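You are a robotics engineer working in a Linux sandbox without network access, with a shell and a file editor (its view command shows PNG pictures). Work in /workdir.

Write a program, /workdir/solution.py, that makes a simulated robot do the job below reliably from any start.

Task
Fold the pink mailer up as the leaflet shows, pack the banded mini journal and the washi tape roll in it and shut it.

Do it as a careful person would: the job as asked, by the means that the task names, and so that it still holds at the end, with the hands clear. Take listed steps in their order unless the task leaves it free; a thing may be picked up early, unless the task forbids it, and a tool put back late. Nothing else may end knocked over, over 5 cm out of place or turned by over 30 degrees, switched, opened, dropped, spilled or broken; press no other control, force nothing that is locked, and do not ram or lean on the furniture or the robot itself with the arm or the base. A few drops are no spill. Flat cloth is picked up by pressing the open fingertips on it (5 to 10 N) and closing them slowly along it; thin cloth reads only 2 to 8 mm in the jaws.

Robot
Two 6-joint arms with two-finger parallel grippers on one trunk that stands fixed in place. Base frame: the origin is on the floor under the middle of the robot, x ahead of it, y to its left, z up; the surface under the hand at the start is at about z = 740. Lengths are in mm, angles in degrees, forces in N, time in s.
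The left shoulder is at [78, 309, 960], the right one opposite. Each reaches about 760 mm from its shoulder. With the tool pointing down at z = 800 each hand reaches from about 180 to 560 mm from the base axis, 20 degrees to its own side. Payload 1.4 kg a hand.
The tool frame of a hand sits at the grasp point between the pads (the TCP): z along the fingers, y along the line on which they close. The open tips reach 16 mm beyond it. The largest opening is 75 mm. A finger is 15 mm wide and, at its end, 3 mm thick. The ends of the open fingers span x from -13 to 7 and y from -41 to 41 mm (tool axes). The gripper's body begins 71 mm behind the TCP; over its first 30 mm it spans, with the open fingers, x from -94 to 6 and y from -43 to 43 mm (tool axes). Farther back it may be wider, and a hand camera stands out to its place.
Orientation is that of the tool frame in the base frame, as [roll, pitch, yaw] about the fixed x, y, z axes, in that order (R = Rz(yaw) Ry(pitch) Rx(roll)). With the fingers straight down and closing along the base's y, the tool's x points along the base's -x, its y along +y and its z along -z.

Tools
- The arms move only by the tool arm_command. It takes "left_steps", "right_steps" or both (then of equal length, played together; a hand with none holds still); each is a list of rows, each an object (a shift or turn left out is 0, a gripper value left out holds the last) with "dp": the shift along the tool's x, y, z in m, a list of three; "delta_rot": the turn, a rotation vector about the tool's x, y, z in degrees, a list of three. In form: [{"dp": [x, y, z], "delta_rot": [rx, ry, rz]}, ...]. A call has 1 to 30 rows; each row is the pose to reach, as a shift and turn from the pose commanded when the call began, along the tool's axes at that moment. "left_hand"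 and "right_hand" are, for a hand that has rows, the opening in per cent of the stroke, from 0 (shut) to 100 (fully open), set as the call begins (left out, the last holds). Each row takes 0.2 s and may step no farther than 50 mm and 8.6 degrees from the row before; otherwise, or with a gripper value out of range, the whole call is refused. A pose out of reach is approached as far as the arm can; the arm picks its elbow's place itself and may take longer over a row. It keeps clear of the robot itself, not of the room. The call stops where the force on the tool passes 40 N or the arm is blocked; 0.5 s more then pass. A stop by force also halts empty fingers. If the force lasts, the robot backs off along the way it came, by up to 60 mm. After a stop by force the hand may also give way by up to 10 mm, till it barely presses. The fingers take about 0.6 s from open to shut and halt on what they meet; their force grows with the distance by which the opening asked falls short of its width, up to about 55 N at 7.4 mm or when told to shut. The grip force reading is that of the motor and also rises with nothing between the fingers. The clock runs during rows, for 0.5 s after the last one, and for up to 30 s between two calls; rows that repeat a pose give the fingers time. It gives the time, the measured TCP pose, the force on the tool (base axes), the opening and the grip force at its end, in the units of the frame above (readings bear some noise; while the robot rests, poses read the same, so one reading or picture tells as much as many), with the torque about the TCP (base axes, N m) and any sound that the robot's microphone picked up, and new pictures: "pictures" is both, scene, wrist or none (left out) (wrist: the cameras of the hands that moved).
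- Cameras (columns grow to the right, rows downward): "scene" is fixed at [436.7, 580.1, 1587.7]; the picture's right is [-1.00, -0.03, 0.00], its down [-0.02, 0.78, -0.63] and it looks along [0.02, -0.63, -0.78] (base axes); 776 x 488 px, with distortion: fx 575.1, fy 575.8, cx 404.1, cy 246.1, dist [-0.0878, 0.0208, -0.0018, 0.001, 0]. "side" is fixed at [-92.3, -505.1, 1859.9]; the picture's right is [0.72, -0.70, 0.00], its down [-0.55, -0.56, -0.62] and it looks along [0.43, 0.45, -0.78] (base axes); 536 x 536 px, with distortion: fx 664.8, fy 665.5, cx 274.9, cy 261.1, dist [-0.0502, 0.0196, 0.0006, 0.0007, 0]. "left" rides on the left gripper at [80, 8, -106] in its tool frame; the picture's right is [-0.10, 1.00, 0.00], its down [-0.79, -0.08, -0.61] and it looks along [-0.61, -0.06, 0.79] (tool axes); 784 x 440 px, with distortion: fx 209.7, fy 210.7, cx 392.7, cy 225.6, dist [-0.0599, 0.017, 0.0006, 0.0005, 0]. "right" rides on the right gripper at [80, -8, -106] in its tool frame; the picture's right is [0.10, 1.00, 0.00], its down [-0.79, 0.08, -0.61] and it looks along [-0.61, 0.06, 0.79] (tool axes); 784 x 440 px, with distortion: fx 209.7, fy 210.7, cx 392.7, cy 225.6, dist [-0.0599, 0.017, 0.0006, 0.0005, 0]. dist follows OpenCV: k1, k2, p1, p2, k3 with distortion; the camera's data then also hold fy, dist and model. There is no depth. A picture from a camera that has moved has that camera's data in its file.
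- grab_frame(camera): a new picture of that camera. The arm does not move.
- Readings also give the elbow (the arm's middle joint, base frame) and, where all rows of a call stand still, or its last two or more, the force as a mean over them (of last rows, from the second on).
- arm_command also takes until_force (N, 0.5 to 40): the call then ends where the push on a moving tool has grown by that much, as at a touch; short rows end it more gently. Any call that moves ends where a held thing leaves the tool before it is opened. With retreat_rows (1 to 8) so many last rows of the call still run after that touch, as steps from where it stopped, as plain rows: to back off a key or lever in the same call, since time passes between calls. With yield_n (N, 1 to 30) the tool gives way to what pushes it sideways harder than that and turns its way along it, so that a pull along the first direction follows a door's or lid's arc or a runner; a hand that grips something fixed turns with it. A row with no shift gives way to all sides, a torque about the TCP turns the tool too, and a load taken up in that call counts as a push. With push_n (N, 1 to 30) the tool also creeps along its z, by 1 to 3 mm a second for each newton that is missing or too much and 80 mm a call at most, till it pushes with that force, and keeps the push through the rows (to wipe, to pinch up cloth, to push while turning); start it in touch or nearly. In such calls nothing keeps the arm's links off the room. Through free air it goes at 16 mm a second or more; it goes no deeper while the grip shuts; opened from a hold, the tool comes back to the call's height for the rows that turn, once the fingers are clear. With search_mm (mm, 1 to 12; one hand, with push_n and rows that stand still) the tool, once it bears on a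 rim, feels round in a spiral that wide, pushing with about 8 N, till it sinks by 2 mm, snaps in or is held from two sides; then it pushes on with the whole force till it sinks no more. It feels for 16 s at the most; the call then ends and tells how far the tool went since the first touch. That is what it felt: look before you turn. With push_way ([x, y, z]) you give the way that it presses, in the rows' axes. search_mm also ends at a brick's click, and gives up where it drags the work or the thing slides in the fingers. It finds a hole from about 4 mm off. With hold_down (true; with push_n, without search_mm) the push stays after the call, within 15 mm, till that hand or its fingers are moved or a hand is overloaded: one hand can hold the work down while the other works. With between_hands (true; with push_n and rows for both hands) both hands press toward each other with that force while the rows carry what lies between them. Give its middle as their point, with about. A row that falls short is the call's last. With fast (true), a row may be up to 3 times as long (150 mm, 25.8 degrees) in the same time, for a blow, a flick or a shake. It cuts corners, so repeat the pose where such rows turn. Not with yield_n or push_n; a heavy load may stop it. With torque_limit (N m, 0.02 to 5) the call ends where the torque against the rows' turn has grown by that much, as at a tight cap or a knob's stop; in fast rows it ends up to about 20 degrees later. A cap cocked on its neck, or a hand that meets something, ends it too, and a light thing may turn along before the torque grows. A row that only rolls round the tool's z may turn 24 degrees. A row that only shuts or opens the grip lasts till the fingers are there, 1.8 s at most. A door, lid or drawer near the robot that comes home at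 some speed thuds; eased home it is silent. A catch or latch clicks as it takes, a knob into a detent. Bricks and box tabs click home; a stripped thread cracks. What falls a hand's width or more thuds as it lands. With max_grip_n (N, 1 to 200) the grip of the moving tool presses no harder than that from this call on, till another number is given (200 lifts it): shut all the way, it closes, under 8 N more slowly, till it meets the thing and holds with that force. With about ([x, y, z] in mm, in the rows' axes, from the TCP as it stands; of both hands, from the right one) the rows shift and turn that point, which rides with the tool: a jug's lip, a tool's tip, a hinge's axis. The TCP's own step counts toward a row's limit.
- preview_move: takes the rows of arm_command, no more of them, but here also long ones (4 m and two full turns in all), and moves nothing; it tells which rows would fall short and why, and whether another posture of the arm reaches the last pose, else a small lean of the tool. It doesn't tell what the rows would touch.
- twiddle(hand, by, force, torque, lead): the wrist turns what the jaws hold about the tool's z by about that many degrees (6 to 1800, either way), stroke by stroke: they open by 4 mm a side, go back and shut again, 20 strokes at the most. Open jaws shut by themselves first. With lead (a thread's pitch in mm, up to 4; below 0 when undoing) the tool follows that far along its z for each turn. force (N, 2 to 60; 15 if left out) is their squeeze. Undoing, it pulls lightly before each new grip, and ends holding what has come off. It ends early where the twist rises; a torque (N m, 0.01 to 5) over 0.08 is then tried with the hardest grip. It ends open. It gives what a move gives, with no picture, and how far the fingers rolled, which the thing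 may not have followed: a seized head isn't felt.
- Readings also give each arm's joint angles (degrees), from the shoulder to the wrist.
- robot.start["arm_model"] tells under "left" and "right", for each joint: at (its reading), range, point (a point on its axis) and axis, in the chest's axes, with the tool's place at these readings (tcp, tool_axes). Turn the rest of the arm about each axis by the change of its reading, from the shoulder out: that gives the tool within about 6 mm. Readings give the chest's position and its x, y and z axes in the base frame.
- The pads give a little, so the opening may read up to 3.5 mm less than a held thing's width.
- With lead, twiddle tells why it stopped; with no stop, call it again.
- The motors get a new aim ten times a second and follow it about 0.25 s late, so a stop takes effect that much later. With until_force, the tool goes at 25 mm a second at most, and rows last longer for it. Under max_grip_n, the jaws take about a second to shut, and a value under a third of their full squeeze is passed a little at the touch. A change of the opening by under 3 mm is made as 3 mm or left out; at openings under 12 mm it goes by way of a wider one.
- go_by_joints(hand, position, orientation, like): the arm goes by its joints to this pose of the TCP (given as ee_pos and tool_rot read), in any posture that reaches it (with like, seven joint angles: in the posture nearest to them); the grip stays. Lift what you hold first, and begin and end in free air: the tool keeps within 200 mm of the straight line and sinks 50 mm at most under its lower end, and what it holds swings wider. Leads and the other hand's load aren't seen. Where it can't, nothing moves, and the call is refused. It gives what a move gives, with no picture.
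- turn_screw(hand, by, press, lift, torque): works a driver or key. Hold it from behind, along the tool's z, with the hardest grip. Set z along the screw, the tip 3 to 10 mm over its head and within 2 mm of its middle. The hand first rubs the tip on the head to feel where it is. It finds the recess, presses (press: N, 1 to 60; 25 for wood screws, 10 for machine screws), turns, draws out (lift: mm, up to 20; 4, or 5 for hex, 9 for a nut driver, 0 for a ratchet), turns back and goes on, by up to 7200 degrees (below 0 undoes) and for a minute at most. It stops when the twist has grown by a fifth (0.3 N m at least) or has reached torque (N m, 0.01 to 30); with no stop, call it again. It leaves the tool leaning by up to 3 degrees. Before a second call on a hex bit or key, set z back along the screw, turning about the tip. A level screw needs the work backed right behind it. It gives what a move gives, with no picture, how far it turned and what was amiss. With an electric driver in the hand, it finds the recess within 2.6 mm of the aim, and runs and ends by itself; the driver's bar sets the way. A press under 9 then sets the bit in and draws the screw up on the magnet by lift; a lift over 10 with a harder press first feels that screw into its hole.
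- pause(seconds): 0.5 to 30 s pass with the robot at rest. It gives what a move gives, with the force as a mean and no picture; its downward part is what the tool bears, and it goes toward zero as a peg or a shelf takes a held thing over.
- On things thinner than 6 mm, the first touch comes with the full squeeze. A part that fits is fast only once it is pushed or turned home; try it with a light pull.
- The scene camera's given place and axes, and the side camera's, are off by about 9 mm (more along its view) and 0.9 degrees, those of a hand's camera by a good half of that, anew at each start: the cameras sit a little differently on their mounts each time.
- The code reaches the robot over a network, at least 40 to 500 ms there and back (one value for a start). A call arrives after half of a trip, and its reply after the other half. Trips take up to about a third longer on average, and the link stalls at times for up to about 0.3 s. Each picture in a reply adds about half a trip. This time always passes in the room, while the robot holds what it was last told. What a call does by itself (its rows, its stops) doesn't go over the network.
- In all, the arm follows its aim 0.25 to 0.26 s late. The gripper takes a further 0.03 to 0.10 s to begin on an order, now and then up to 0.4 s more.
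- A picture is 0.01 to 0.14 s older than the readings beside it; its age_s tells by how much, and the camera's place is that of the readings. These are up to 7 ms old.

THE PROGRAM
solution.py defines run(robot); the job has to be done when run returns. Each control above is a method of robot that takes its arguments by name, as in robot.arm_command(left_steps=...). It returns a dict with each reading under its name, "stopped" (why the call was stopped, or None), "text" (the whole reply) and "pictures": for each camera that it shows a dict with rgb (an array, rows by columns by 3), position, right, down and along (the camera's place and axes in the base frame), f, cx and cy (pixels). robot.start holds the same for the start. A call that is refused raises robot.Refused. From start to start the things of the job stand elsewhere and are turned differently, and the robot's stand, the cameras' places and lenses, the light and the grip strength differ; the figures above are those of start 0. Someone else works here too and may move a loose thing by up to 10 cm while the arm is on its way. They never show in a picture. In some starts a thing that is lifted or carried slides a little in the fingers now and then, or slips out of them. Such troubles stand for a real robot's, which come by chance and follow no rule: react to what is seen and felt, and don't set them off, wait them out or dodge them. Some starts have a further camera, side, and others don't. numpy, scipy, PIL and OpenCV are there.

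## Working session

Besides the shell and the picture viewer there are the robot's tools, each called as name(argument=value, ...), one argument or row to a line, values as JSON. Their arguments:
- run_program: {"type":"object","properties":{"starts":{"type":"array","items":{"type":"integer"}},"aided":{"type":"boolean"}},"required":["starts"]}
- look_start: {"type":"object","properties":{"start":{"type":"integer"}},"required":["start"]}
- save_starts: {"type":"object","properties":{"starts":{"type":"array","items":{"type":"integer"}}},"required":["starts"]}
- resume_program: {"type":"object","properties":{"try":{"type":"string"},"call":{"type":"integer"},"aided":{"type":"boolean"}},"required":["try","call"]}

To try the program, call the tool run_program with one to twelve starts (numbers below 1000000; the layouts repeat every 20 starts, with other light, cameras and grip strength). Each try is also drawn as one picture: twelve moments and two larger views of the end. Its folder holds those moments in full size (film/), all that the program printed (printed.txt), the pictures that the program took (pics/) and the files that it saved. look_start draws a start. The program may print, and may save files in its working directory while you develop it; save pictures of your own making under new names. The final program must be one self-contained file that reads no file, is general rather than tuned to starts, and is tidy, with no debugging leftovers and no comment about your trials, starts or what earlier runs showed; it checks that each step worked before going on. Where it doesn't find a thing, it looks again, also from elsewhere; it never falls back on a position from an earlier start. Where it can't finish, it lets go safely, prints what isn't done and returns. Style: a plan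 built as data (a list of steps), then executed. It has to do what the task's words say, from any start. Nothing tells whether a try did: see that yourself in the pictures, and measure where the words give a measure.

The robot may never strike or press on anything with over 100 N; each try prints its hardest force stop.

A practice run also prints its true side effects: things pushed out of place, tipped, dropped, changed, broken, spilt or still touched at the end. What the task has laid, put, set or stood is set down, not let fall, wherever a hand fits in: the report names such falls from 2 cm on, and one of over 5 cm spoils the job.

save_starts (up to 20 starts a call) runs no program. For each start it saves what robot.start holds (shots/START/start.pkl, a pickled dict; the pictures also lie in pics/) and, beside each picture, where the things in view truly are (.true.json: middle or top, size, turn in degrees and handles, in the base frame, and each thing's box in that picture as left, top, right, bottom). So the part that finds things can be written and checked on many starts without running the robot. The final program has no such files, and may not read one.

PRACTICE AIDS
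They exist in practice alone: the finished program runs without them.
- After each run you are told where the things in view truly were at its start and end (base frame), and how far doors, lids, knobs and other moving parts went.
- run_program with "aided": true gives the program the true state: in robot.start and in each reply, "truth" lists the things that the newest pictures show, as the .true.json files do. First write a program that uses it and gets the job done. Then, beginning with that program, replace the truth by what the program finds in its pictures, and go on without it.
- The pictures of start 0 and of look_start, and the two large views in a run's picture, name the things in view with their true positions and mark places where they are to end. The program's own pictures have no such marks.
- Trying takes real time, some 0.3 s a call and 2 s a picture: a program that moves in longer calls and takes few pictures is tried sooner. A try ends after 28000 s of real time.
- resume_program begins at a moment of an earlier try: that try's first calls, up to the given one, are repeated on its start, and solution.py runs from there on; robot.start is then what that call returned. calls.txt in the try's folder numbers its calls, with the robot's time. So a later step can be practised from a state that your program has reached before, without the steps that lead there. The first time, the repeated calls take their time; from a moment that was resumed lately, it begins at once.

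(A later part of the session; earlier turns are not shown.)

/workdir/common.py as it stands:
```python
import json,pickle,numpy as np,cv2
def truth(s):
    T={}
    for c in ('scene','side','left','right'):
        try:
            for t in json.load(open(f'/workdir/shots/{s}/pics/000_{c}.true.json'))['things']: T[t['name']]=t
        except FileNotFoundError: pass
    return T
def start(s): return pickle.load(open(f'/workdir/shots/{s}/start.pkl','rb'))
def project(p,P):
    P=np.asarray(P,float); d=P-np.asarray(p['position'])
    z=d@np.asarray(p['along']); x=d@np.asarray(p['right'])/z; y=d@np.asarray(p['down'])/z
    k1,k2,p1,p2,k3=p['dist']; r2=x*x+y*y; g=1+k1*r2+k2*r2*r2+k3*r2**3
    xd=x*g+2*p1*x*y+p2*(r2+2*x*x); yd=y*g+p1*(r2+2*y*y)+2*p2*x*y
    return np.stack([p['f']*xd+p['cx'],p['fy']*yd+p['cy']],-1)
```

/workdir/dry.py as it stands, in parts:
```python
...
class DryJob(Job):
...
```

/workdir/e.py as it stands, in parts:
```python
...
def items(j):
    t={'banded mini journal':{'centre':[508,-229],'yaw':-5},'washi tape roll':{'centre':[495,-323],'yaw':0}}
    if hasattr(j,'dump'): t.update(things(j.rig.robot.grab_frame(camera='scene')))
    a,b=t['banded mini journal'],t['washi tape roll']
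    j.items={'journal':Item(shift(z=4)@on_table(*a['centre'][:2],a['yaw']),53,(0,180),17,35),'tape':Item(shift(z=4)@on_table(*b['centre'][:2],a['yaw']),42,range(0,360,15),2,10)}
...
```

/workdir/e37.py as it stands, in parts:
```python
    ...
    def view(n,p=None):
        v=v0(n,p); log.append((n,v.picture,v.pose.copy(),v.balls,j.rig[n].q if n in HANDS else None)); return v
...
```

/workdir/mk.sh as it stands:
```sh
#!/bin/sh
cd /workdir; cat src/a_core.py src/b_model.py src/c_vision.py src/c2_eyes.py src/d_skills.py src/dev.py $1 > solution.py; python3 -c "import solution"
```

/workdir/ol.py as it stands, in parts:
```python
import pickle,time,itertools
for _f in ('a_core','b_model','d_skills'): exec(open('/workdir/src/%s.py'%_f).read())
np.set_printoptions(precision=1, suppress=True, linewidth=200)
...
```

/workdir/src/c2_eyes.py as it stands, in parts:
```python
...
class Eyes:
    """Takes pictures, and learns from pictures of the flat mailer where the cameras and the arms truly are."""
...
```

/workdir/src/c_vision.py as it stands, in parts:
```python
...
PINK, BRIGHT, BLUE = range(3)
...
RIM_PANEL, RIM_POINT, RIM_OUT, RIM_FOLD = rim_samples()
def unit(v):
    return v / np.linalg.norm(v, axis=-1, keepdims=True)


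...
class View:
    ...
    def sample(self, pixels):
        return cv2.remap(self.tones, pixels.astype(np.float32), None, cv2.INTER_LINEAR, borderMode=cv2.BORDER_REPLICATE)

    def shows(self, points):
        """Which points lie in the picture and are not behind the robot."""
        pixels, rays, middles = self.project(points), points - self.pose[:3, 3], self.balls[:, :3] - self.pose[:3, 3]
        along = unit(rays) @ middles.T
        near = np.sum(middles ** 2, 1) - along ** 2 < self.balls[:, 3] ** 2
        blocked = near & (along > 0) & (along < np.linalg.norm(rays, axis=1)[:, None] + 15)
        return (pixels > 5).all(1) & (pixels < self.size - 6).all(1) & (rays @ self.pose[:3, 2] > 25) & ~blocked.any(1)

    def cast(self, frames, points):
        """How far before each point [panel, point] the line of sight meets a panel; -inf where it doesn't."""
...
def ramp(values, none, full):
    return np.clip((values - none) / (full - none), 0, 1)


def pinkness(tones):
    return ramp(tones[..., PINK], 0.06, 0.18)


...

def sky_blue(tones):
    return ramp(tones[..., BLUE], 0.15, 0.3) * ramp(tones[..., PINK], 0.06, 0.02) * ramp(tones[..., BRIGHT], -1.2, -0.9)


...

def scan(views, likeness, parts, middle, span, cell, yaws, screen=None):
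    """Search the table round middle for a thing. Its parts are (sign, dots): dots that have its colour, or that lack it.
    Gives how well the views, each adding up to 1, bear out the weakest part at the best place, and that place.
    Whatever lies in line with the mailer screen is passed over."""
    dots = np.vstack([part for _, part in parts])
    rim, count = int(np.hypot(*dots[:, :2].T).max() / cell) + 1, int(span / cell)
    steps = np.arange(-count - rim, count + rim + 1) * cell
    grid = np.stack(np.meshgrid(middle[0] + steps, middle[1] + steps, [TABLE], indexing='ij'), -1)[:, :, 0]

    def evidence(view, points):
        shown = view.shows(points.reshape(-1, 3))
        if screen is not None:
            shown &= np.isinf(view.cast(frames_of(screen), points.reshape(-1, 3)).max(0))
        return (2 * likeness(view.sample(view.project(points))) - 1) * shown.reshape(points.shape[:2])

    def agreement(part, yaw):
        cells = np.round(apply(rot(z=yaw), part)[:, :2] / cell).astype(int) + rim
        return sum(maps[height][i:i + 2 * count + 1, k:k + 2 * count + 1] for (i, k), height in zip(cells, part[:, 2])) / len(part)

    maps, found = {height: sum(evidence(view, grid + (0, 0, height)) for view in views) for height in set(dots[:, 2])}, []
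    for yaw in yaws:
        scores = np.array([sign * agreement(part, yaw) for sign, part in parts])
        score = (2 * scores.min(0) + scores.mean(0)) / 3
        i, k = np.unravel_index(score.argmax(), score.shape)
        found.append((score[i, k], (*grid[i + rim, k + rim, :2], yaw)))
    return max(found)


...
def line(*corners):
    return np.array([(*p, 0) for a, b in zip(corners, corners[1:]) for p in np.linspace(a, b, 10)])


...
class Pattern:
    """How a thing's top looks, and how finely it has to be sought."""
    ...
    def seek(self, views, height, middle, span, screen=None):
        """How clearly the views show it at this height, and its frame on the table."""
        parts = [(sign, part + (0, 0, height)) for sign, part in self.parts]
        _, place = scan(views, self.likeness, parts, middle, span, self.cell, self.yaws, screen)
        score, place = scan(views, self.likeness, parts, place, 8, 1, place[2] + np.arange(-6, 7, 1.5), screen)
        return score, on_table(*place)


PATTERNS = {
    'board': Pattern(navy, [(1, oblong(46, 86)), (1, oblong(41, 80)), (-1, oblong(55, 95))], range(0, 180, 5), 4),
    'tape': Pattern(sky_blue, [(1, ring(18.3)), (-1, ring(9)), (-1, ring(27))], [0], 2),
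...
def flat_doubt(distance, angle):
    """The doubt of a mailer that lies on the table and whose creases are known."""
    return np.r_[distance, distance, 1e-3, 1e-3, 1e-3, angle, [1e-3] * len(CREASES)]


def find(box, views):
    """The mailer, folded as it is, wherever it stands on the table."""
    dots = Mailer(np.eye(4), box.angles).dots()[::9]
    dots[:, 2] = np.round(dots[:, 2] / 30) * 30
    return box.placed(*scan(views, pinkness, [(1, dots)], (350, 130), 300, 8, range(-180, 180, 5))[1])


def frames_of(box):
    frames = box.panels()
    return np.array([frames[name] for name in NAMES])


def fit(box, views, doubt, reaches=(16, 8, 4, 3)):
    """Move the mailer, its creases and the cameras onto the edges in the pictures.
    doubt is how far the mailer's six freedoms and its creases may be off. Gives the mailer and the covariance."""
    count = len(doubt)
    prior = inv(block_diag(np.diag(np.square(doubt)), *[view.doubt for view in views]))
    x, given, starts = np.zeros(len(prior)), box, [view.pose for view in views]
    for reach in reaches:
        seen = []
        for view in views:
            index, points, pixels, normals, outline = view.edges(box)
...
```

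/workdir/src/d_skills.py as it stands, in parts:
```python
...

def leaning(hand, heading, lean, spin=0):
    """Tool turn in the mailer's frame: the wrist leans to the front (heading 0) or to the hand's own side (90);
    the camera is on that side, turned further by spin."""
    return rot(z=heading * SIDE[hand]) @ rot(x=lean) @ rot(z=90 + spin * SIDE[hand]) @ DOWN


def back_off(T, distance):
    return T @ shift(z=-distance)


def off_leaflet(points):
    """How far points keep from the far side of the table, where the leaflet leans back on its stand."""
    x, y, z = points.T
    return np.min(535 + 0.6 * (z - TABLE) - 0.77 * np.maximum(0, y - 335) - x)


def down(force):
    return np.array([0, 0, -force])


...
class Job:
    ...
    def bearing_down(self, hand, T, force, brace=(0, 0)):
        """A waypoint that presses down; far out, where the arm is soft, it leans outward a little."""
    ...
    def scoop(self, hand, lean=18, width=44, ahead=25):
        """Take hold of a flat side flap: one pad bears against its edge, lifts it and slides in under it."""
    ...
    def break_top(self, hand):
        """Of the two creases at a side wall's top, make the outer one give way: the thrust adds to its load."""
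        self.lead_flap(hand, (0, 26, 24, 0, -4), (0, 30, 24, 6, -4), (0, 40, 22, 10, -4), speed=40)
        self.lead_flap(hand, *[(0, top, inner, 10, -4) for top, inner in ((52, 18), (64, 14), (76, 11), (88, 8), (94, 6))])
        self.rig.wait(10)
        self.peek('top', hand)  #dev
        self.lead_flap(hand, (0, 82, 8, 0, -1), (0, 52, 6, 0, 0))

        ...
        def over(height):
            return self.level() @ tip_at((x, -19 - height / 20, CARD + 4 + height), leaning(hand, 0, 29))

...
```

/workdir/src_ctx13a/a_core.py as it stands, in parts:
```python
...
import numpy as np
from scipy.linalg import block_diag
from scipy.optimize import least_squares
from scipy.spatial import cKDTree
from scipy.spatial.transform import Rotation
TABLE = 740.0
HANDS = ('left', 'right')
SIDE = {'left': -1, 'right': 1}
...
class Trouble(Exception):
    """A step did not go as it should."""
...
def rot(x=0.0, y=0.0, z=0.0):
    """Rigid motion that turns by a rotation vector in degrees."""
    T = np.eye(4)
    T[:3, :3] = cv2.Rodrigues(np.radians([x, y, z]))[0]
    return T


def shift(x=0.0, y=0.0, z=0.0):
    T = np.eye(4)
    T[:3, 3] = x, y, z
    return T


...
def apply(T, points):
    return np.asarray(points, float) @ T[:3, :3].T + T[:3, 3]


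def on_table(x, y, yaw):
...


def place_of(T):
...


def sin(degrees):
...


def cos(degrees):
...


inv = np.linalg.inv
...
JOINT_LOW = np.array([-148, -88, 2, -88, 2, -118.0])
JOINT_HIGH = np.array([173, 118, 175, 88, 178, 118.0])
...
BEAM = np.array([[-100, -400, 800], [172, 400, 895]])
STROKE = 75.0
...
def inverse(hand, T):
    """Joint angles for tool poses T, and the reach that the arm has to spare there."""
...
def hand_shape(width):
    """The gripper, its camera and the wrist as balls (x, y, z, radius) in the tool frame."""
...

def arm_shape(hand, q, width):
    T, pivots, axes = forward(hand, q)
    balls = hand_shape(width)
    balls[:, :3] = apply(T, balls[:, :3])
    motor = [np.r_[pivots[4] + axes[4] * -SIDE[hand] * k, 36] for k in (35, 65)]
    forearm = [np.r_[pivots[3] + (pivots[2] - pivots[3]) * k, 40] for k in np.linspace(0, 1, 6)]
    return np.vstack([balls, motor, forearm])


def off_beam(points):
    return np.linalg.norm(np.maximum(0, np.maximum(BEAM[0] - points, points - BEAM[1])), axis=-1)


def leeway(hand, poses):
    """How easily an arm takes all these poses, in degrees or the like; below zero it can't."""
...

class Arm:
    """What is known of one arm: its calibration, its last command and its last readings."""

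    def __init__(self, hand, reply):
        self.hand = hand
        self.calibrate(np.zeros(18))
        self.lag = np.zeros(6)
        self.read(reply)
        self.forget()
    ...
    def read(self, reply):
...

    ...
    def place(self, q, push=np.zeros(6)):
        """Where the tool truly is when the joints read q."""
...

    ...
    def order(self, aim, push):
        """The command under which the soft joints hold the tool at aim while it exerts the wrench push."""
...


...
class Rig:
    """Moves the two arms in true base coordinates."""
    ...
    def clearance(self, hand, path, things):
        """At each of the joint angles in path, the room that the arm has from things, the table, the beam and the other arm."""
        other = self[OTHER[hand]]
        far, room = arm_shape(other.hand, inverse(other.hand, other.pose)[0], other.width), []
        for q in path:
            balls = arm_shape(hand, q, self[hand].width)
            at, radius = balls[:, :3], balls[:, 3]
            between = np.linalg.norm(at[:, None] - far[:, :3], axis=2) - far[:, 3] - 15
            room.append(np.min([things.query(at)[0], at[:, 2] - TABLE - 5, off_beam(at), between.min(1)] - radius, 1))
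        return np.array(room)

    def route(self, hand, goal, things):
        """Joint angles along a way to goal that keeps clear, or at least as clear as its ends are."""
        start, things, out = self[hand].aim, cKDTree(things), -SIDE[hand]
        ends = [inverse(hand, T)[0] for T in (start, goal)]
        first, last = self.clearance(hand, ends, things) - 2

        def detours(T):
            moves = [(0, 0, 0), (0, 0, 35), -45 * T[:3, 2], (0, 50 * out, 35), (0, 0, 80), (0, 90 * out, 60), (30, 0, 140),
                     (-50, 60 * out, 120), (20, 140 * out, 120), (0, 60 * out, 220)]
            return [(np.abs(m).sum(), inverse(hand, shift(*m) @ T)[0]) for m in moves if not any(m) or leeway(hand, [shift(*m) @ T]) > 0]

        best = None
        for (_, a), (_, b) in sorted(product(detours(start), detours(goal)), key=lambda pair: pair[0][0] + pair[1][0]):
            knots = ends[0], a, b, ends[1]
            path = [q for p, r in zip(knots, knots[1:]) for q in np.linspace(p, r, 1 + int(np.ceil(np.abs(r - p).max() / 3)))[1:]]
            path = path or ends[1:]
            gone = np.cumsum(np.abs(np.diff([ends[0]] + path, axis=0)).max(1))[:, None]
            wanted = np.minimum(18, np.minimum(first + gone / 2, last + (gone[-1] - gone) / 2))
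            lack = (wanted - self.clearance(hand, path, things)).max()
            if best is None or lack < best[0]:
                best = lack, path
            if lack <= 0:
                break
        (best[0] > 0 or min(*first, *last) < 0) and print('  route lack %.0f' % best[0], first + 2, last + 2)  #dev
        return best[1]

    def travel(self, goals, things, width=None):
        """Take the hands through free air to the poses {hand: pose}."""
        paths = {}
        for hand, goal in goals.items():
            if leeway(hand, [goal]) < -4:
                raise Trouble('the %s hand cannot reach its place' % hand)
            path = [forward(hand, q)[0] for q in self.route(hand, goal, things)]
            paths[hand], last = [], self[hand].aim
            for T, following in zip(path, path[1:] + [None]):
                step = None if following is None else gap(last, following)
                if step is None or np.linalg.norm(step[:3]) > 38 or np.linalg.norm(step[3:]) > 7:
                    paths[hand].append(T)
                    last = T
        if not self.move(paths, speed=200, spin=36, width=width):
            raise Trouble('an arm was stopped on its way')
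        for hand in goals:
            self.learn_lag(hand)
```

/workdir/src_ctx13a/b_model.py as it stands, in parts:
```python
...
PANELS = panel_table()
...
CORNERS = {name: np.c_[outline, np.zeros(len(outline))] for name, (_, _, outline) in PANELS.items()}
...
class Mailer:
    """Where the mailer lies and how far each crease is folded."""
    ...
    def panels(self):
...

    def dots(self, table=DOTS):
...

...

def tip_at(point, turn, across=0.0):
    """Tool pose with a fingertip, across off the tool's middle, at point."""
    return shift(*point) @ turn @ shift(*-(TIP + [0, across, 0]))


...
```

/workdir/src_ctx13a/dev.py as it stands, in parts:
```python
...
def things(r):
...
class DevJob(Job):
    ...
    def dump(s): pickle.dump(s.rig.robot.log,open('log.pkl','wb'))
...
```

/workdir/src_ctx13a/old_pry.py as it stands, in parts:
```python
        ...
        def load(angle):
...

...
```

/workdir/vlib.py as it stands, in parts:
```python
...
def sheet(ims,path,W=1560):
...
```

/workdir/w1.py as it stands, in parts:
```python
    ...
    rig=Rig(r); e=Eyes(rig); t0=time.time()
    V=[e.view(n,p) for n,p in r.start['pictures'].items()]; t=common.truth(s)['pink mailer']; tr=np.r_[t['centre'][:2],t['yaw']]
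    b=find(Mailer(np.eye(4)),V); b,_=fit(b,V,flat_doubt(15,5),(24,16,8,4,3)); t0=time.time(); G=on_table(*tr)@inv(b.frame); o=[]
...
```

```bash
cd /workdir; sed -i "s/for _f in ('a_core','b_model','d_skills')/for _f in ('a_core','b_model','c_vision','c2_eyes','d_skills')/" ol.py; cat > l5.py <<'E'
import sys; sys.argv=['x']
exec(open('dry.py').read().split("if __name__")[0]); exec(open('plan.py').read())
import io,contextlib
# key commands of the scoop in the mailer frame
j=DryJob((390,70,-108)); keys=[]
mv=j.rig.move
def spy(paths,**o):
    for p in paths.get('left',[]): keys.append(p if isinstance(p,tuple) else (p,np.zeros(6)))
    return mv(paths,**o)
j.reach=lambda h,p,w=None:(keys.append((p,np.zeros(6))),setattr(j.rig[h],'aim',p))
j.rig.move=spy; j.scoop('left'); j.break_top('left'); F0=on_table(390,70,-108)
K=[(inv(F0)@T,np.r_[F0[:3,:3].T@w[:3],F0[:3,:3].T@w[3:]]) for T,w in keys]; K=K[:7]+K[-16:]
pickle.dump(K,open('scoopkeys.pkl','wb')); print(len(keys))
L,R=j.rig['left'],j.rig['right']
def ease(pl):
    F=on_table(*pl); C=[L.order(F@T,np.r_[F[:3,:3]@w[:3],F[:3,:3]@w[3:]]) for T,w in K[::2]]; a=leeway('left',C+[F@T for T,_ in K])
    if a<0: return a,None
    S=np.vstack([arm_shape('left',inverse('left',c)[0],44) for c in C[::2]]); best=(-9,)
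    for h,l in ((45,35),(60,35),(30,35),(45,45),(60,45),(30,45)):
        T=tip_at(apply(F,(10,-10,3)),rot(z=-90)@leaning('right',h,l)); j.box=Mailer(F); T,w=j.bearing_down('right',T,15,(-3,0)); c=R.order(T,w); b=arm_shape('right',inverse('right',c)[0],0)
        ap=(np.linalg.norm(b[:,None,:3]-S[:,:3],axis=2)-S[:,3]-b[:,3:]).min()
        best=max(best,(min(leeway('right',[T,c,shift(z=45)@T]),ap/3,(-w[2]-12)*4),h,l,-w[2]))
    return a,best
for yaw in (-80,-90,-100,-110,-120,-130,-140):
    print('yaw',yaw,'x=',list(range(220,441,20)))
    for y in range(0,281,40):
        print('%4d'%y,' '.join('%3.0f/%-3s'%(a,'' if b is None else '%.0f'%b[0]) for a,b in [ease((x,y,yaw)) for x in range(220,441,20)]))
E
python3 l5.py
```

```text
34
yaw -80 x= [220, 240, 260, 280, 300, 320, 340, 360, 380, 400, 420, 440]
   0 -14/    -11/     -6/     -6/     -6/     -6/     -6/     -5/      1/12    8/12   14/12   21/12 
  40 -11/    -11/     -6/     -6/     -6/     -6/     -6/     -6/      1/12    7/12   14/12   21/12 
  80 -11/    -11/     -6/     -6/     -6/     -6/     -6/     -6/      0/12    7/12   14/12   20/12 
 120 -11/    -11/     -7/     -6/     -6/     -6/     -6/     -6/     -0/      7/12   13/12   20/12 
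 160 -11/    -11/     -7/     -6/     -6/     -6/     -6/     -6/     -0/      6/12   13/12   20/12 
 200 -11/    -11/     -6/     -6/     -6/     -6/     -6/     -6/     -0/      7/12   13/12   20/11 
 240  -8/     -7/     -6/     -6/     -6/     -6/     -6/     -6/      0/12    7/10   14/8    21/6  
 280  -6/     -6/     -6/     -6/     -6/     -6/     -6/     -4/      1/8     8/6    15/4    22/-0 
yaw -90 x= [220, 240, 260, 280, 300, 320, 340, 360, 380, 400, 420, 440]
   0  -6/     -6/     -6/     -6/     -6/     -6/     -0/      6/12   13/12   19/12   26/12   32/12 
  40  -6/     -6/     -6/     -6/     -6/     -6/     -1/      6/12   12/12   19/12   26/12   32/12 
  80  -6/     -6/     -6/     -6/     -6/     -6/     -1/      5/12   12/12   19/12   25/12   32/12 
 120  -6/     -6/     -6/     -6/     -6/     -6/     -3/      4/12   11/12   17/12   24/12   31/12 
 160  -6/     -6/     -6/     -6/     -6/     -6/     -4/      3/12   10/12   17/12   24/12   30/12 
 200  -7/     -6/     -6/     -6/     -6/     -6/     -5/      2/12    9/12   16/12   23/12   30/12 
 240  -6/     -6/     -6/     -6/     -6/     -6/     -5/      2/12    9/12   16/12   23/10   30/8  
 280  -6/     -6/     -6/     -6/     -6/     -6/     -6/      2/11    9/9    16/7    23/5    22/-0 
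yaw -100 x= [220, 240, 260, 280, 300, 320, 340, 360, 380, 400, 420, 440]
   0  -6/     -6/     -6/     -6/     -3/      4/6    10/10   17/12   23/12   29/12   35/12   41/12 
  40  -6/     -6/     -6/     -6/     -4/      3/7     9/11   16/12   22/12   29/12   35/12   40/12 
  80  -6/     -6/     -6/     -6/     -6/      1/8     8/12   15/12   21/12   27/12   34/12   39/12 
 120  -6/     -6/     -6/     -6/     -6/     -0/      6/12   13/12   20/12   26/12   33/12   39/12 
 160  -6/     -6/     -6/     -6/     -6/     -2/      5/12   11/12   18/12   25/12   32/12   34/12 
 200  -6/     -6/     -6/     -6/     -6/     -4/      3/12   10/12   17/12   24/12   26/12   24/12 
 240  -6/     -6/     -6/     -6/     -6/     -6/      1/12    8/12   15/12   19/12   17/11   14/9  
 280  -6/     -6/     -6/     -6/     -6/     -6/     -0/      7/12   11/10    9/8     6/5     3/-1 
yaw -110 x= [220, 240, 260, 280, 300, 320, 340, 360, 380, 400, 420, 440]
   0  -6/     -6/     -6/     -2/      4/3    10/7    16/11   22/12   28/12   34/12   39/12   39/12 
  40  -6/     -6/     -6/     -3/      3/4     9/7    15/12   21/12   27/12   34/12   39/12   39/12 
  80  -6/     -6/     -6/     -4/      2/4     8/8    14/12   20/12   26/12   33/12   35/12   32/12 
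 120  -6/     -6/     -6/     -6/     -0/      6/10   12/12   19/12   25/12   30/12   27/12   24/12 
 160  -6/     -6/     -6/     -6/     -3/      4/11   10/12   17/12   24/12   22/12   19/12   15/12 
 200  -6/     -6/     -6/     -6/     -5/      2/12    8/12   15/12   16/12   13/12    9/12    4/12 
 240  -6/     -6/     -6/     -6/     -6/     -0/      7/12    9/12    6/12    3/12   -0/     -8/   
 280  -6/     -6/     -6/     -5/     -5/     -1/      2/12    0/12   -0/     -5/    -16/    -15/   
yaw -120 x= [220, 240, 260, 280, 300, 320, 340, 360, 380, 400, 420, 440]
   0  -6/     -6/     -2/      4/-2   10/3    16/7    22/11   28/12   34/12   34/12   25/12   15/12 
  40  -6/     -6/     -3/      3/-2    9/4    15/7    21/12   27/12   31/12   27/12   22/12   12/12 
  80  -6/     -6/     -4/      2/-2    8/5    14/9    20/12   26/12   24/12   20/12   15/12    8/12 
 120  -6/     -6/     -6/     -1/      6/5    12/10   18/12   20/12   17/12   12/12    7/12   -0/   
 160  -6/     -6/     -6/     -3/      3/5    10/11   16/12   12/12    9/12    4/12    0/12  -10/   
 200  -6/     -6/     -6/     -6/      1/6     8/12    8/12    4/12   -0/     -2/    -14/    -13/   
 240  -6/     -6/     -6/     -6/     -1/      3/12   -0/     -0/     -7/    -18/    -17/    -21/   
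 280  -5/     -3/     -2/     -1/     -0/     -1/     -6/    -14/    -21/    -20/    -23/    -31/   
yaw -130 x= [220, 240, 260, 280, 300, 320, 340, 360, 380, 400, 420, 440]
   0  -6/     -1/      5/-6   11/-2   17/3    23/7    28/11   23/12   17/12    7/12   -3/    -13/   
  40  -6/     -2/      4/-6   10/-2   16/4    22/8    22/12   17/12   11/12    3/12   -5/    -15/   
  80  -6/     -4/      2/-5    8/-2   14/5    19/9    15/12   11/12    5/12   -1/     -9/    -18/   
 120  -6/     -6/      0/-5    6/-1   13/5    13/11    9/12    4/12   -0/    -12/    -12/    -21/   
 160  -6/     -6/     -3/      4/1    10/5     6/12    2/12    0/12   -9/    -16/    -17/    -27/   
 200  -6/     -6/     -5/      2/1     3/6    -0/     -1/     -9/    -19/    -18/    -24/    -33/   
 240  -6/     -6/     -6/     -0/      0/7    -4/    -11/    -22/    -21/    -22/    -31/    -40/   
 280  -3/     -1/     -0/     -3/     -8/    -15/    -24/    -24/    -23/    -31/    -40/    -49/   
yaw -140 x= [220, 240, 260, 280, 300, 320, 340, 360, 380, 400, 420, 440]
   0   1/-9    7/-8   13/-6   19/-2   19/3    13/7     6/12   -3/    -10/    -20/    -30/    -40/   
  40  -0/      5/-8   11/-5   17/-2   14/4     9/8     2/12   -7/    -10/    -20/    -30/    -40/   
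  80  -2/      4/-8   10/-5   14/-1    9/5     4/9     0/12  -14/    -14/    -21/    -31/    -41/   
 120  -5/      1/-8    7/-5    8/-1    4/5     0/11   -4/    -17/    -17/    -23/    -33/    -43/   
 160  -6/     -1/      5/-5    3/1    -0/     -3/    -12/    -20/    -19/    -27/    -37/    -47/   
 200  -6/     -4/      1/-5    0/1    -3/    -10/    -23/    -22/    -22/    -32/    -42/    -51/   
 240  -6/     -6/      0/-5   -4/    -10/    -25/    -25/    -24/    -29/    -38/    -47/    -57/   
 280  -0/     -2/     -6/    -12/    -25/    -27/    -26/    -27/    -36/    -45/    -54/    -64/   
```

```bash
cd /workdir; cat > w5.py <<'E'
from vlib import *
import common
ims=[]
for s in range(20):
    T=common.truth(s)
    if 'mailer leaflet' not in T: continue
    class R: start=common.start(s)
    e=Eyes(Rig(R)); V=[e.view(n,p) for n,p in R.start['pictures'].items()]; t=T['pink mailer']; tr=np.r_[t['centre'][:2],t['yaw']]
    b=find(Mailer(np.eye(4)),V); b,_=fit(b,V,flat_doubt(15,5),(24,16,8,4,3)); G=b.frame@inv(on_table(*tr)); L=T['mailer leaflet']; print(s,{k:v for k,v in L.items() if k!='box'})
    F=G@shift(*L['centre'])@rot(z=L['yaw'])@rot(x=59)
    for v in V[:1]:
        P=apply(F,np.stack(np.meshgrid(np.arange(-230,230.),-np.arange(-170,170.),[0.]),-1)[:,:,0]); uv=v.project(P).astype(np.float32)
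        im=cv2.remap(v.picture['rgb'][...,::-1].copy(),uv,None,cv2.INTER_LINEAR)
        for x in range(-200,201,50): cv2.putText(im,str(x),(x+220,336),0,0.35,(255,0,0)); cv2.line(im,(x+230,315),(x+230,325),(255,0,0))
        for y in range(-150,151,50): cv2.putText(im,str(y),(0,173-y),0,0.35,(255,0,0))
        ims.append(im); ims.append(cv2.cvtColor((pinkness(v.sample(uv))*255).astype(np.uint8),cv2.COLOR_GRAY2BGR))
sheet(ims[:6],'v/m.png',1400)
E
python3 w5.py
```

```text
Traceback (most recent call last):
  File "/workdir/w5.py", line 17, in <module>
    sheet(ims[:6],'v/m.png',1400)
    ~~~~~^^^^^^^^^^^^^^^^^^^^^^^^
  File "/workdir/vlib.py", line 21, in sheet
    H=max(i.shape[0] for i in r); x=np.hstack([np.pad(i,((0,H-i.shape[0]),(0,4),(0,0))) for i in r])[:,:W]; out.append(np.pad(x,((0,4),(0,W-x.shape[1]),(0,0))))
ValueError: max() iterable argument is empty
```

View /workdir/v/m.png

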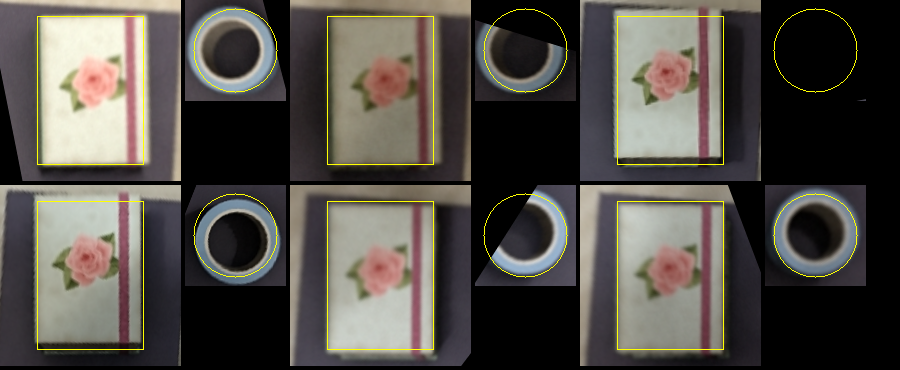

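```bash
cd /workdir; cat > w5.py <<'E'
from vlib import *
import common
ims=[]
LEAF={2:((608,370),(536,-47)),5:((591,413),(558,12)),19:((555,393),(698,-12)),10:((433,468),(690,134)),6:((652,311),(579,-98))}
for s in (2,5,19):
    T=common.truth(s)
    class R: start=common.start(s)
    e=Eyes(Rig(R)); V=[e.view(n,p) for n,p in R.start['pictures'].items()]; t=T['pink mailer']; tr=np.r_[t['centre'][:2],t['yaw']]
    b=find(Mailer(np.eye(4)),V); b,_=fit(b,V,flat_doubt(15,5),(24,16,8,4,3)); G=b.frame@inv(on_table(*tr)); a,c=np.array(LEAF[s],float)
    F=G@on_table(*(a+c)/2,np.degrees(np.arctan2(*(c-a)[::-1])))@rot(x=59)
    for v in V[:1]:
        P=apply(F,np.stack(np.meshgrid(np.arange(-230,230.),np.arange(320,-20.,-1),[0.]),-1)[:,:,0]); uv=v.project(P).astype(np.float32)
        im=cv2.remap(v.picture['rgb'][...,::-1].copy(),uv,None,cv2.INTER_LINEAR)
        for x in range(-200,201,50): cv2.putText(im,str(x),(x+220,336),0,0.35,(255,0,0)); cv2.line(im,(x+230,315),(x+230,325),(255,0,0))
        for y in range(0,301,50): cv2.putText(im,str(y),(0,323-y),0,0.35,(255,0,0))
        ims.append(im); ims.append(cv2.cvtColor((ramp(v.sample(uv)[...,0],0.02,0.12)*255).astype(np.uint8),cv2.COLOR_GRAY2BGR))
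sheet(ims[::2]+ims[1::2],'v/m.png',1400)
E
python3 w5.py
```

```text
(no output)
```

View /workdir/v/m.png

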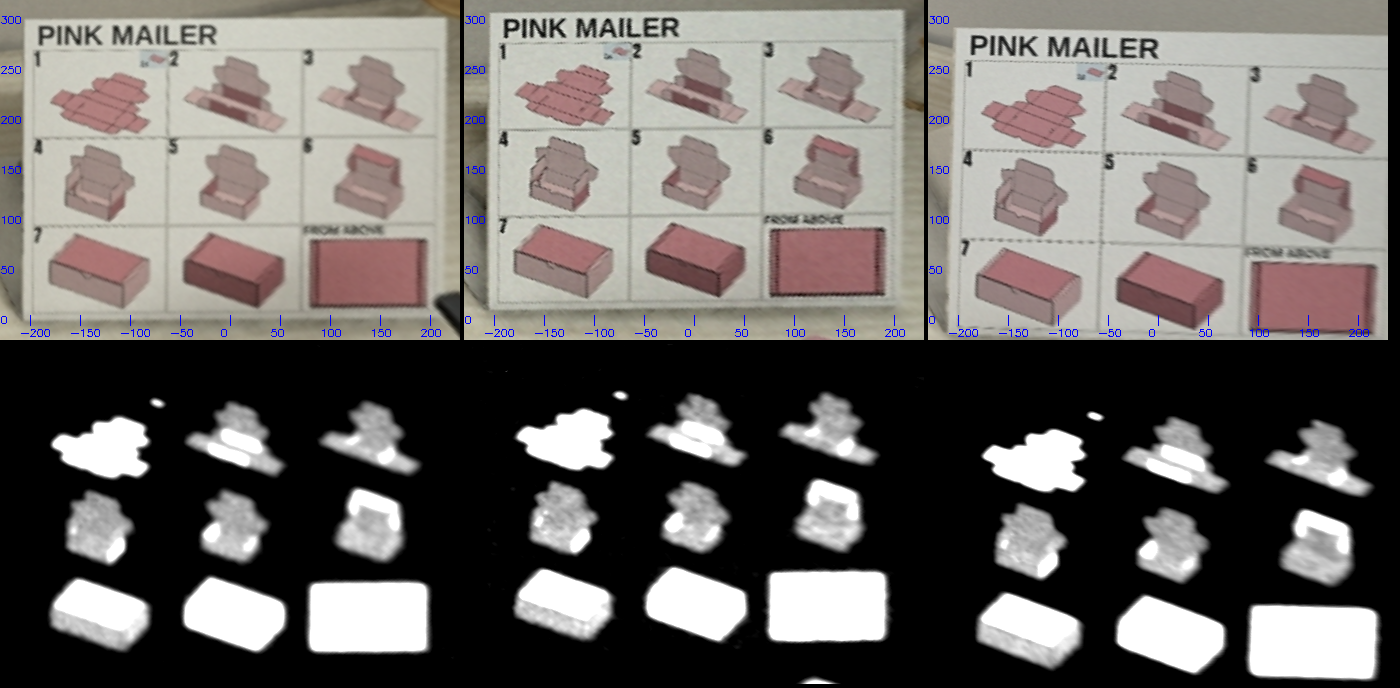

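```bash
cd /workdir; python3 - <<'E'
s=open('src/c_vision.py').read()
s=s.replace('''def sky_blue(tones):''','''def tinted(tones):
    return ramp(tones[..., PINK], 0.02, 0.1)


def sky_blue(tones):''')
s=s.replace('''PATTERNS = {
''','''def on_leaflet(xs, ys):
    return np.array([(x, y * cos(LEAFLET_SLOPE), y * sin(LEAFLET_SLOPE)) for x in xs for y in ys])


LEAFLET_SLOPE = 59
PATTERNS = {
    'leaflet': Pattern(tinted, [(1, on_leaflet((-172, -135, -98, -38, 0, 38, 87, 183), (36, 62))), (1, on_leaflet((-150, -120, -15, 15, 120, 150), (135,))),
                                (-1, on_leaflet((-195, -75, -60, 62, 205), (36, 62, 135))), (-1, on_leaflet(range(-180, 181, 30), (4, 94)))], range(0, 360, 4), 8),
''')
open('src/c_vision.py','w').write(s)
E
cat > w6.py <<'E'
from vlib import *
import common
LAY=pickle.load(open('layouts.pkl','rb')); ims=[]
class R: pass
for s in range(20):
  for side in (1,0):
    r=R(); r.start=common.start(s)
    if not side: del r.start['pictures']['side']
    rig=Rig(r); e=Eyes(rig); t0=time.time()
    V=[e.view(n,p) for n,p in r.start['pictures'].items()]; t=common.truth(s)['pink mailer']; tr=np.r_[t['centre'][:2],t['yaw']]
    b=find(Mailer(np.eye(4)),V); b,_=fit(b,V,flat_doubt(15,5),(24,16,8,4,3)); t0=time.time(); G=on_table(*tr)@inv(b.frame)
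    sc,F=PATTERNS['leaflet'].seek(V,0,(620,150),240,b)
    if side:
        LAY[s]['leaflet']=place_of(G@F); im=V[0].picture['rgb'][...,::-1].copy(); cv2.polylines(im,[V[0].project(apply(F,on_leaflet((-210,210),(0,297))[[0,1,3,2]])).round().astype(np.int32)],True,(0,255,0),2); ims.append(cv2.resize(im,None,fx=.4,fy=.4,interpolation=cv2.INTER_AREA))
    print(s,'%.1f'%sc,place_of(G@F).round().astype(int),'%.1f'%(time.time()-t0),end=' | ' if side or s%2==0 else '\n')
pickle.dump(LAY,open('layouts.pkl','wb')); sheet(ims,'v/m.png',1580)
E
python3 w6.py
```

```text
0 2.2 [ 710  136 -104] 11.9 | 0 1.4 [ 709  134 -104] 8.6 | 1 2.8 [665 218 -81] 11.8 | 1 1.9 [661 219 -82] 8.7
2 1.8 [566 168 -99] 11.6 | 2 1.5 [ 568  159 -101] 8.8 | 3 1.9 [688  54 -96] 11.0 | 3 1.2 [683  56 -96] 8.2
4 2.7 [617 130 -94] 12.0 | 4 1.9 [613 128 -93] 8.7 | 5 2.9 [582 210 -95] 12.4 | 5 2.0 [578 205 -95] 8.2
6 2.7 [ 607  106 -102] 11.2 | 6 1.8 [ 610  105 -101] 8.5 | 7 1.8 [659 159 -95] 10.9 | 7 1.6 [666 153 -94] 7.9
8 2.1 [628 280 -76] 11.6 | 8 1.6 [635 285 -76] 8.9 | 9 2.2 [608 269 -82] 12.4 | 9 1.4 [605 271 -83] 8.0
10 2.7 [552 292 -54] 11.7 | 10 1.9 [553 292 -52] 8.7 | 11 2.2 [654 104 -90] 12.0 | 11 1.3 [653  98 -89] 8.0
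12 2.7 [685 262 -98] 10.8 | 12 1.8 [684 260 -97] 8.6 | 13 2.1 [624  86 -85] 11.5 | 13 1.3 [624  84 -85] 8.6
14 2.2 [731 209 -97] 11.3 | 14 1.3 [726 207 -96] 8.2 | 15 2.2 [640 265 -95] 10.5 | 15 1.3 [640 274 -96] 8.2
16 2.1 [690 208 -84] 10.2 | 16 1.3 [695 204 -83] 8.1 | 17 1.8 [755 164 -76] 11.0 | 17 1.0 [755 164 -76] 8.1
18 2.5 [635 193 -74] 11.2 | 18 1.7 [642 199 -74] 9.1 | 19 2.1 [605 194 -74] 10.3 | 19 1.2 [609 192 -71] 7.2
```

View /workdir/v/m.png

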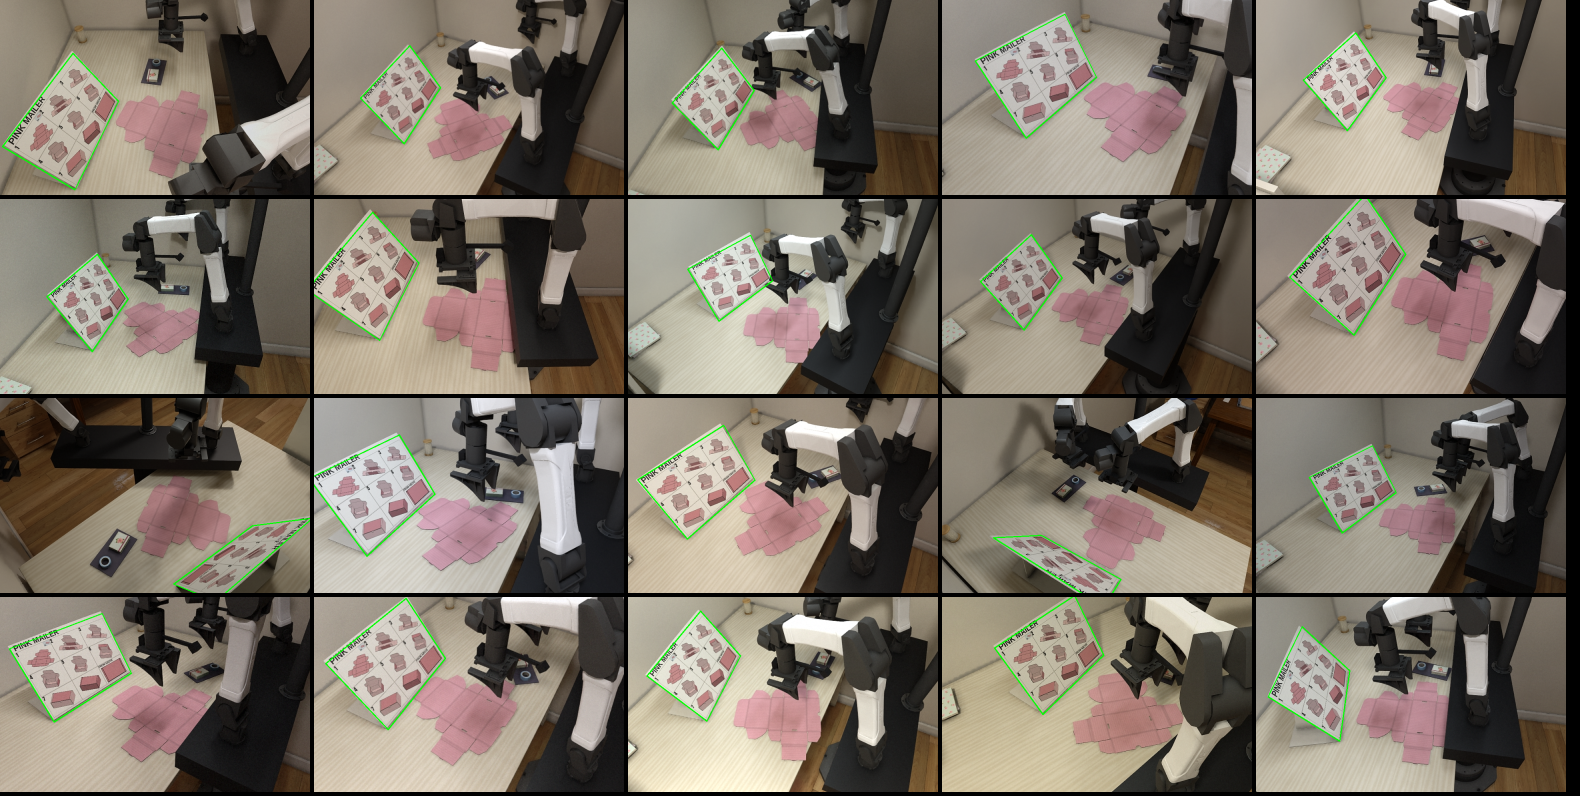

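```bash
cd /workdir; python3 - <<'E'
s=open('src/c_vision.py').read()
s=s.replace("parts, place, 8, 1, place[2]","parts, place, 3 * self.cell, 0.4 * self.cell, place[2]")
a=s.index("    def evidence(view, points):"); b=s.index("    def agreement")
s=s[:a]+s[b:]
s=s.replace('''    maps, found = {height: sum(evidence(view, grid + (0, 0, height)) for view in views) for height in set(dots[:, 2])}, []
    for yaw''','''    found = []
    for yaw''')
s=s.replace('''indexing='ij'), -1)[:, :, 0]
''','''indexing='ij'), -1)[:, :, 0]
    maps = {height: evidence(views, likeness, grid + (0, 0, height), screen) for height in set(dots[:, 2])}
''')
s=s.replace('''
    Whatever lies in line with the mailer screen is passed over."""''','"""')
s=s.replace('''def scan(views,''','''def evidence(views, likeness, grid, screen=None):
    """How the views vote on a colour at a grid of points. What lies in line with the mailer screen is passed over."""
    votes, points = 0, grid.reshape(-1, 3)
    for view in views:
        shown = view.shows(points)
        if screen is not None:
            shown &= np.isinf(view.cast(frames_of(screen), points).max(0))
        votes = votes + (2 * likeness(view.sample(view.project(grid))) - 1) * shown.reshape(grid.shape[:2])
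    return votes


def scan(views,''')
s=s.replace('''def sky_blue(tones):''','''def table_top(tones):
    return np.maximum(pinkness(tones), ramp(tones[..., BRIGHT], -0.9, -0.6) * ramp(tones[..., BLUE], -0.45, -0.25))


def sky_blue(tones):''')
open('src/c_vision.py','w').write(s)

s=open('src/a_core.py').read()
a=s.index("def off_beam"); b=s.index("class Arm:")
s=s[:a]+'''def off_block(points, block):
    return np.linalg.norm(np.maximum(0, np.maximum(block[0] - points, points - block[1])), axis=-1)


def bulk(poses):
    """The balls of the gripper's body, the camera and the wrist at these poses: their places and radii."""
    return np.einsum('...ij,kj->...ki', poses[..., :3, :3], BULK[:, :3]) + poses[..., None, :3, 3], BULK[:, 3]


def leeways(hand, poses):
    """How easily an arm takes each of these poses, in degrees or the like; below zero it can't."""
    poses = np.asarray(poses)
    (q, spare), (points, radii) = inverse(hand, poses), bulk(poses)
    return np.min([(q - JOINT_LOW).min(-1), (JOINT_HIGH - q).min(-1), spare / 2, (off_block(points, BEAM) - radii).min(-1) / 3], 0)


def leeway(hand, poses):
    return leeways(hand, poses).min()


'''+s[b:]
s=s.replace('''def arm_shape(''','''BULK = hand_shape(STROKE)[-24:]


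def arm_shape(''')
s=s.replace("np.min([things.query(at)[0], at[:, 2] - TABLE - 5, off_beam(at),","np.min([things(at), at[:, 2] - TABLE - 5, off_block(at, BEAM),")
s=s.replace("start, things, out = self[hand].aim, cKDTree(things), -SIDE[hand]","start, out = self[hand].aim, -SIDE[hand]")
s=s.replace('''"""Take the hands through free air to the poses {hand: pose}."""''','''"""Take the hands through free air to the poses {hand: pose}; things gives the room round points."""''')
s=s.replace("from scipy.optimize import least_squares\n","")
open('src/a_core.py','w').write(s)
E
cat > src/c3_push.py <<'E'


# ---------------------------------------------------------------- pushing the flat mailer about

EDGES = [(210, 27, 0), (210, -27, 0), (180, -47.3, -90), (180, 47.3, 90), (133, 75, 0), (133, -75, 0), (60, -109, -90),
         (126.5, 170, 0), (102, 193.5, 71), (73, 226, 0), (40, 261, 90)]
BALANCE, GYRATION = np.array([0, 57, 0]), 128
STRIDE, CELL = 20, 10
OUTLINE = np.array([apply(frames_of(Mailer(np.eye(4)))[k], p) for k, p in zip(RIM_PANEL[RIM_FOLD < 0][::3], RIM_POINT[RIM_FOLD < 0][::3])])


def push_table():
    """For each way of pushing an edge: where the fingertip bears, its way, and the motions of the mailer, stride by stride."""
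    rows = []
    for (x, y, facing), s, slant in product(EDGES, (-1, 1), (-18, 0, 18)):
        out = np.array([s * cos(facing), sin(facing), 0])
        point, way = (s * x, y, 0) + 4 * out, apply(rot(z=slant), -out)
        turn = np.cross(point - BALANCE, way) / GYRATION ** 2
        speed = way + np.cross(turn, point - BALANCE)
        twist = np.zeros((4, 4))
        twist[0, 1], twist[1, 0], twist[:3, 3] = -turn[2], turn[2], way - np.cross(turn, BALANCE)
        rows.append((point, unit(speed), [expm(twist * k * STRIDE / np.linalg.norm(speed)) for k in range(11)]))
    return [np.array(column) for column in zip(*rows)]


PUSH_POINT, PUSH_WAY, PUSH_MOTION = push_table()
PUSH_TURNS = [(hand, rot(z=-90) @ leaning(hand, heading, lean, spin))
              for hand, heading, lean, spin in product(HANDS, (0, 45, 90, 135, 180), (12, 30), (-90, -45, 0, 45))]


class Pusher:
    """Plans pushes that bring the flat mailer to a place of enough merit without its touching anything."""

    def __init__(self, views, room, merit):
        self.room, self.merit = room, merit
        grid = np.mgrid[100:700:CELL, -300:650:CELL, TABLE:TABLE + 1][..., 0].transpose(1, 2, 0).astype(float)
        self.corner = grid[0, 0, :2]
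        free = cv2.erode(np.uint8((evidence(views, table_top, grid) > 0) & (room(grid) > 15)), np.ones((3, 3)))
        self.ease = []
        for hand, turn in PUSH_TURNS:
            poses = np.tile(tip_at((0, 0, 0), turn), (*grid.shape[:2], 1, 1))
            poses[..., :3, 3] += grid
            points, radii = bulk(poses)
            self.ease.append(free * np.minimum(leeways(hand, poses), (room(points) - radii).min(-1) / 3))
        self.ease = np.array(self.ease)

    def pushes(self, frame):
        """The pushes that can be made: (frame afterwards, its merit, the risk, (way of pushing, strides, turn of the hand))."""
        frames = frame @ PUSH_MOTION
        tips = np.einsum('pkij,pj->pki', frames[..., :2, :3], PUSH_POINT) + frames[..., :2, 3]
        tips[:, 0] -= 12 * PUSH_WAY @ frame[:2, :3].T
        cells = np.clip(np.round((tips - self.corner) / CELL).astype(int), 0, np.array(self.ease.shape[1:]) - 1)
        ease = np.minimum.accumulate(self.ease[:, cells[..., 0], cells[..., 1]], -1)
        room = self.room(np.einsum('pkij,nj->pkni', frames[..., :3, :3], OUTLINE) + frames[..., None, :3, 3]).min(-1)
        spare = np.minimum.accumulate(room - np.minimum(room[0, 0] - 4, 8 + np.arange(11)), -1)
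        way, strides = np.nonzero((ease.max(0) > 6) & (spare > 0) & (np.arange(11) > 0))
        merits = np.minimum(self.merit(frames[way, strides]), room[way, strides] / 2) if len(way) else []
        return [(frames[p, k], merit, k / 10 + 12 / ease[:, p, k].max(), (p, k, ease[:, p, k].argmax())) for p, k, merit in zip(way, strides, merits)]

    def first_push(self, frame, wanted, middle):
        """The first of the fewest pushes that lead to the wanted merit; the search favours places near middle."""
        fringe = [(frame, 0, None)]
        for _ in range(4):
            found = [(after, merit, spent + risk, first or push) for place, spent, first in fringe for after, merit, risk, push in self.pushes(place)]
            good = [row for row in found if row[1] >= wanted]
            if good:
                self.end = max(good, key=lambda row: min(row[1], 2 * wanted) - row[2])[:2] + (_,)  #dev
                return max(good, key=lambda row: min(row[1], 2 * wanted) - row[2])[3]
            spots = {tuple(np.round(place_of(after) / (25, 25, 10))): (after, spent, first) for after, _, spent, first in sorted(found, key=lambda row: -row[2])}
            fringe = sorted(spots.values(), key=lambda row: np.linalg.norm((place_of(row[0]) - middle) * (1, 0.6, 2)))[:60]
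        raise Trouble('there is no room to push the mailer within reach')
E
python3 - <<'E'
s=open('/workdir/src/a_core.py').read()
s=s.replace("from scipy.linalg import block_diag","from scipy.linalg import block_diag, expm")
open('/workdir/src/a_core.py','w').write(s)
s=open('/workdir/src/d_skills.py').read()
a=s.index("def leaning("); b=s.index("def back_off")
lean=s[a:b]; s=s[:a]+s[b:]
a=s.index("def off_leaflet("); b=s.index("def down(force)"); s=s[:a]+s[b:]
m=open('/workdir/src/b_model.py').read()
m=m.replace("def tip_at(",lean+"def tip_at("); open('/workdir/src/b_model.py','w').write(m)
open('/workdir/src/d_skills.py','w').write(s)
E
cat > l6.py <<'E'
import pickle
for _f in ('a_core','b_model','c_vision','c2_eyes','c3_push'): exec(open('/workdir/src/%s.py'%_f).read())
P=Mailer(np.eye(4)).panels(); pts=[];w=[]
for n in PANELS:
    A=abs(cv2.contourArea(CORNERS[n][:,:2].astype(np.float32))); c=CORNERS[n]; lo,hi=c.min(0),c.max(0); g=np.mgrid[lo[0]:hi[0]:1.,lo[1]:hi[1]:1.].reshape(2,-1).T
    g=g[[cv2.pointPolygonTest(c[:,:2].astype(np.float32),tuple(map(float,p)),False)>0 for p in g]]; pts.append(apply(P[n],np.c_[g,np.zeros(len(g))]))
pts=np.vstack(pts); c=pts.mean(0); print(c,np.sqrt(((pts-c)**2).sum(1).mean()),np.linalg.norm(pts-c,axis=1).mean(),len(OUTLINE))
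K=pickle.load(open('scoopkeys.pkl','rb'))
from scipy.spatial.transform import Rotation
for pl in ((310,120,-115),(350,230,-115),(360,130,-130)):
    print([round(float(leeway('left',[on_table(*pl)@T]))) for T,w in K])
E
python3 l6.py
```

```text
[3.64426219e-02 5.23006435e+01 1.50000000e+00] 133.85981839086412 124.71876202828187 102
[24, 24, 24, 24, 23, 23, 23, 30, 31, 30, 28, 29, 31, 31, 30, 28, 25, 22, 19, 15, 14, 18, 29]
[41, 41, 41, 41, 39, 39, 39, 22, 11, 14, 21, 20, 18, 15, 21, 32, 43, 39, 33, 29, 27, 32, 27]
[55, 60, 60, 60, 59, 59, 59, 19, 7, 10, 18, 16, 14, 11, 18, 30, 40, 50, 53, 48, 46, 52, 24]
```

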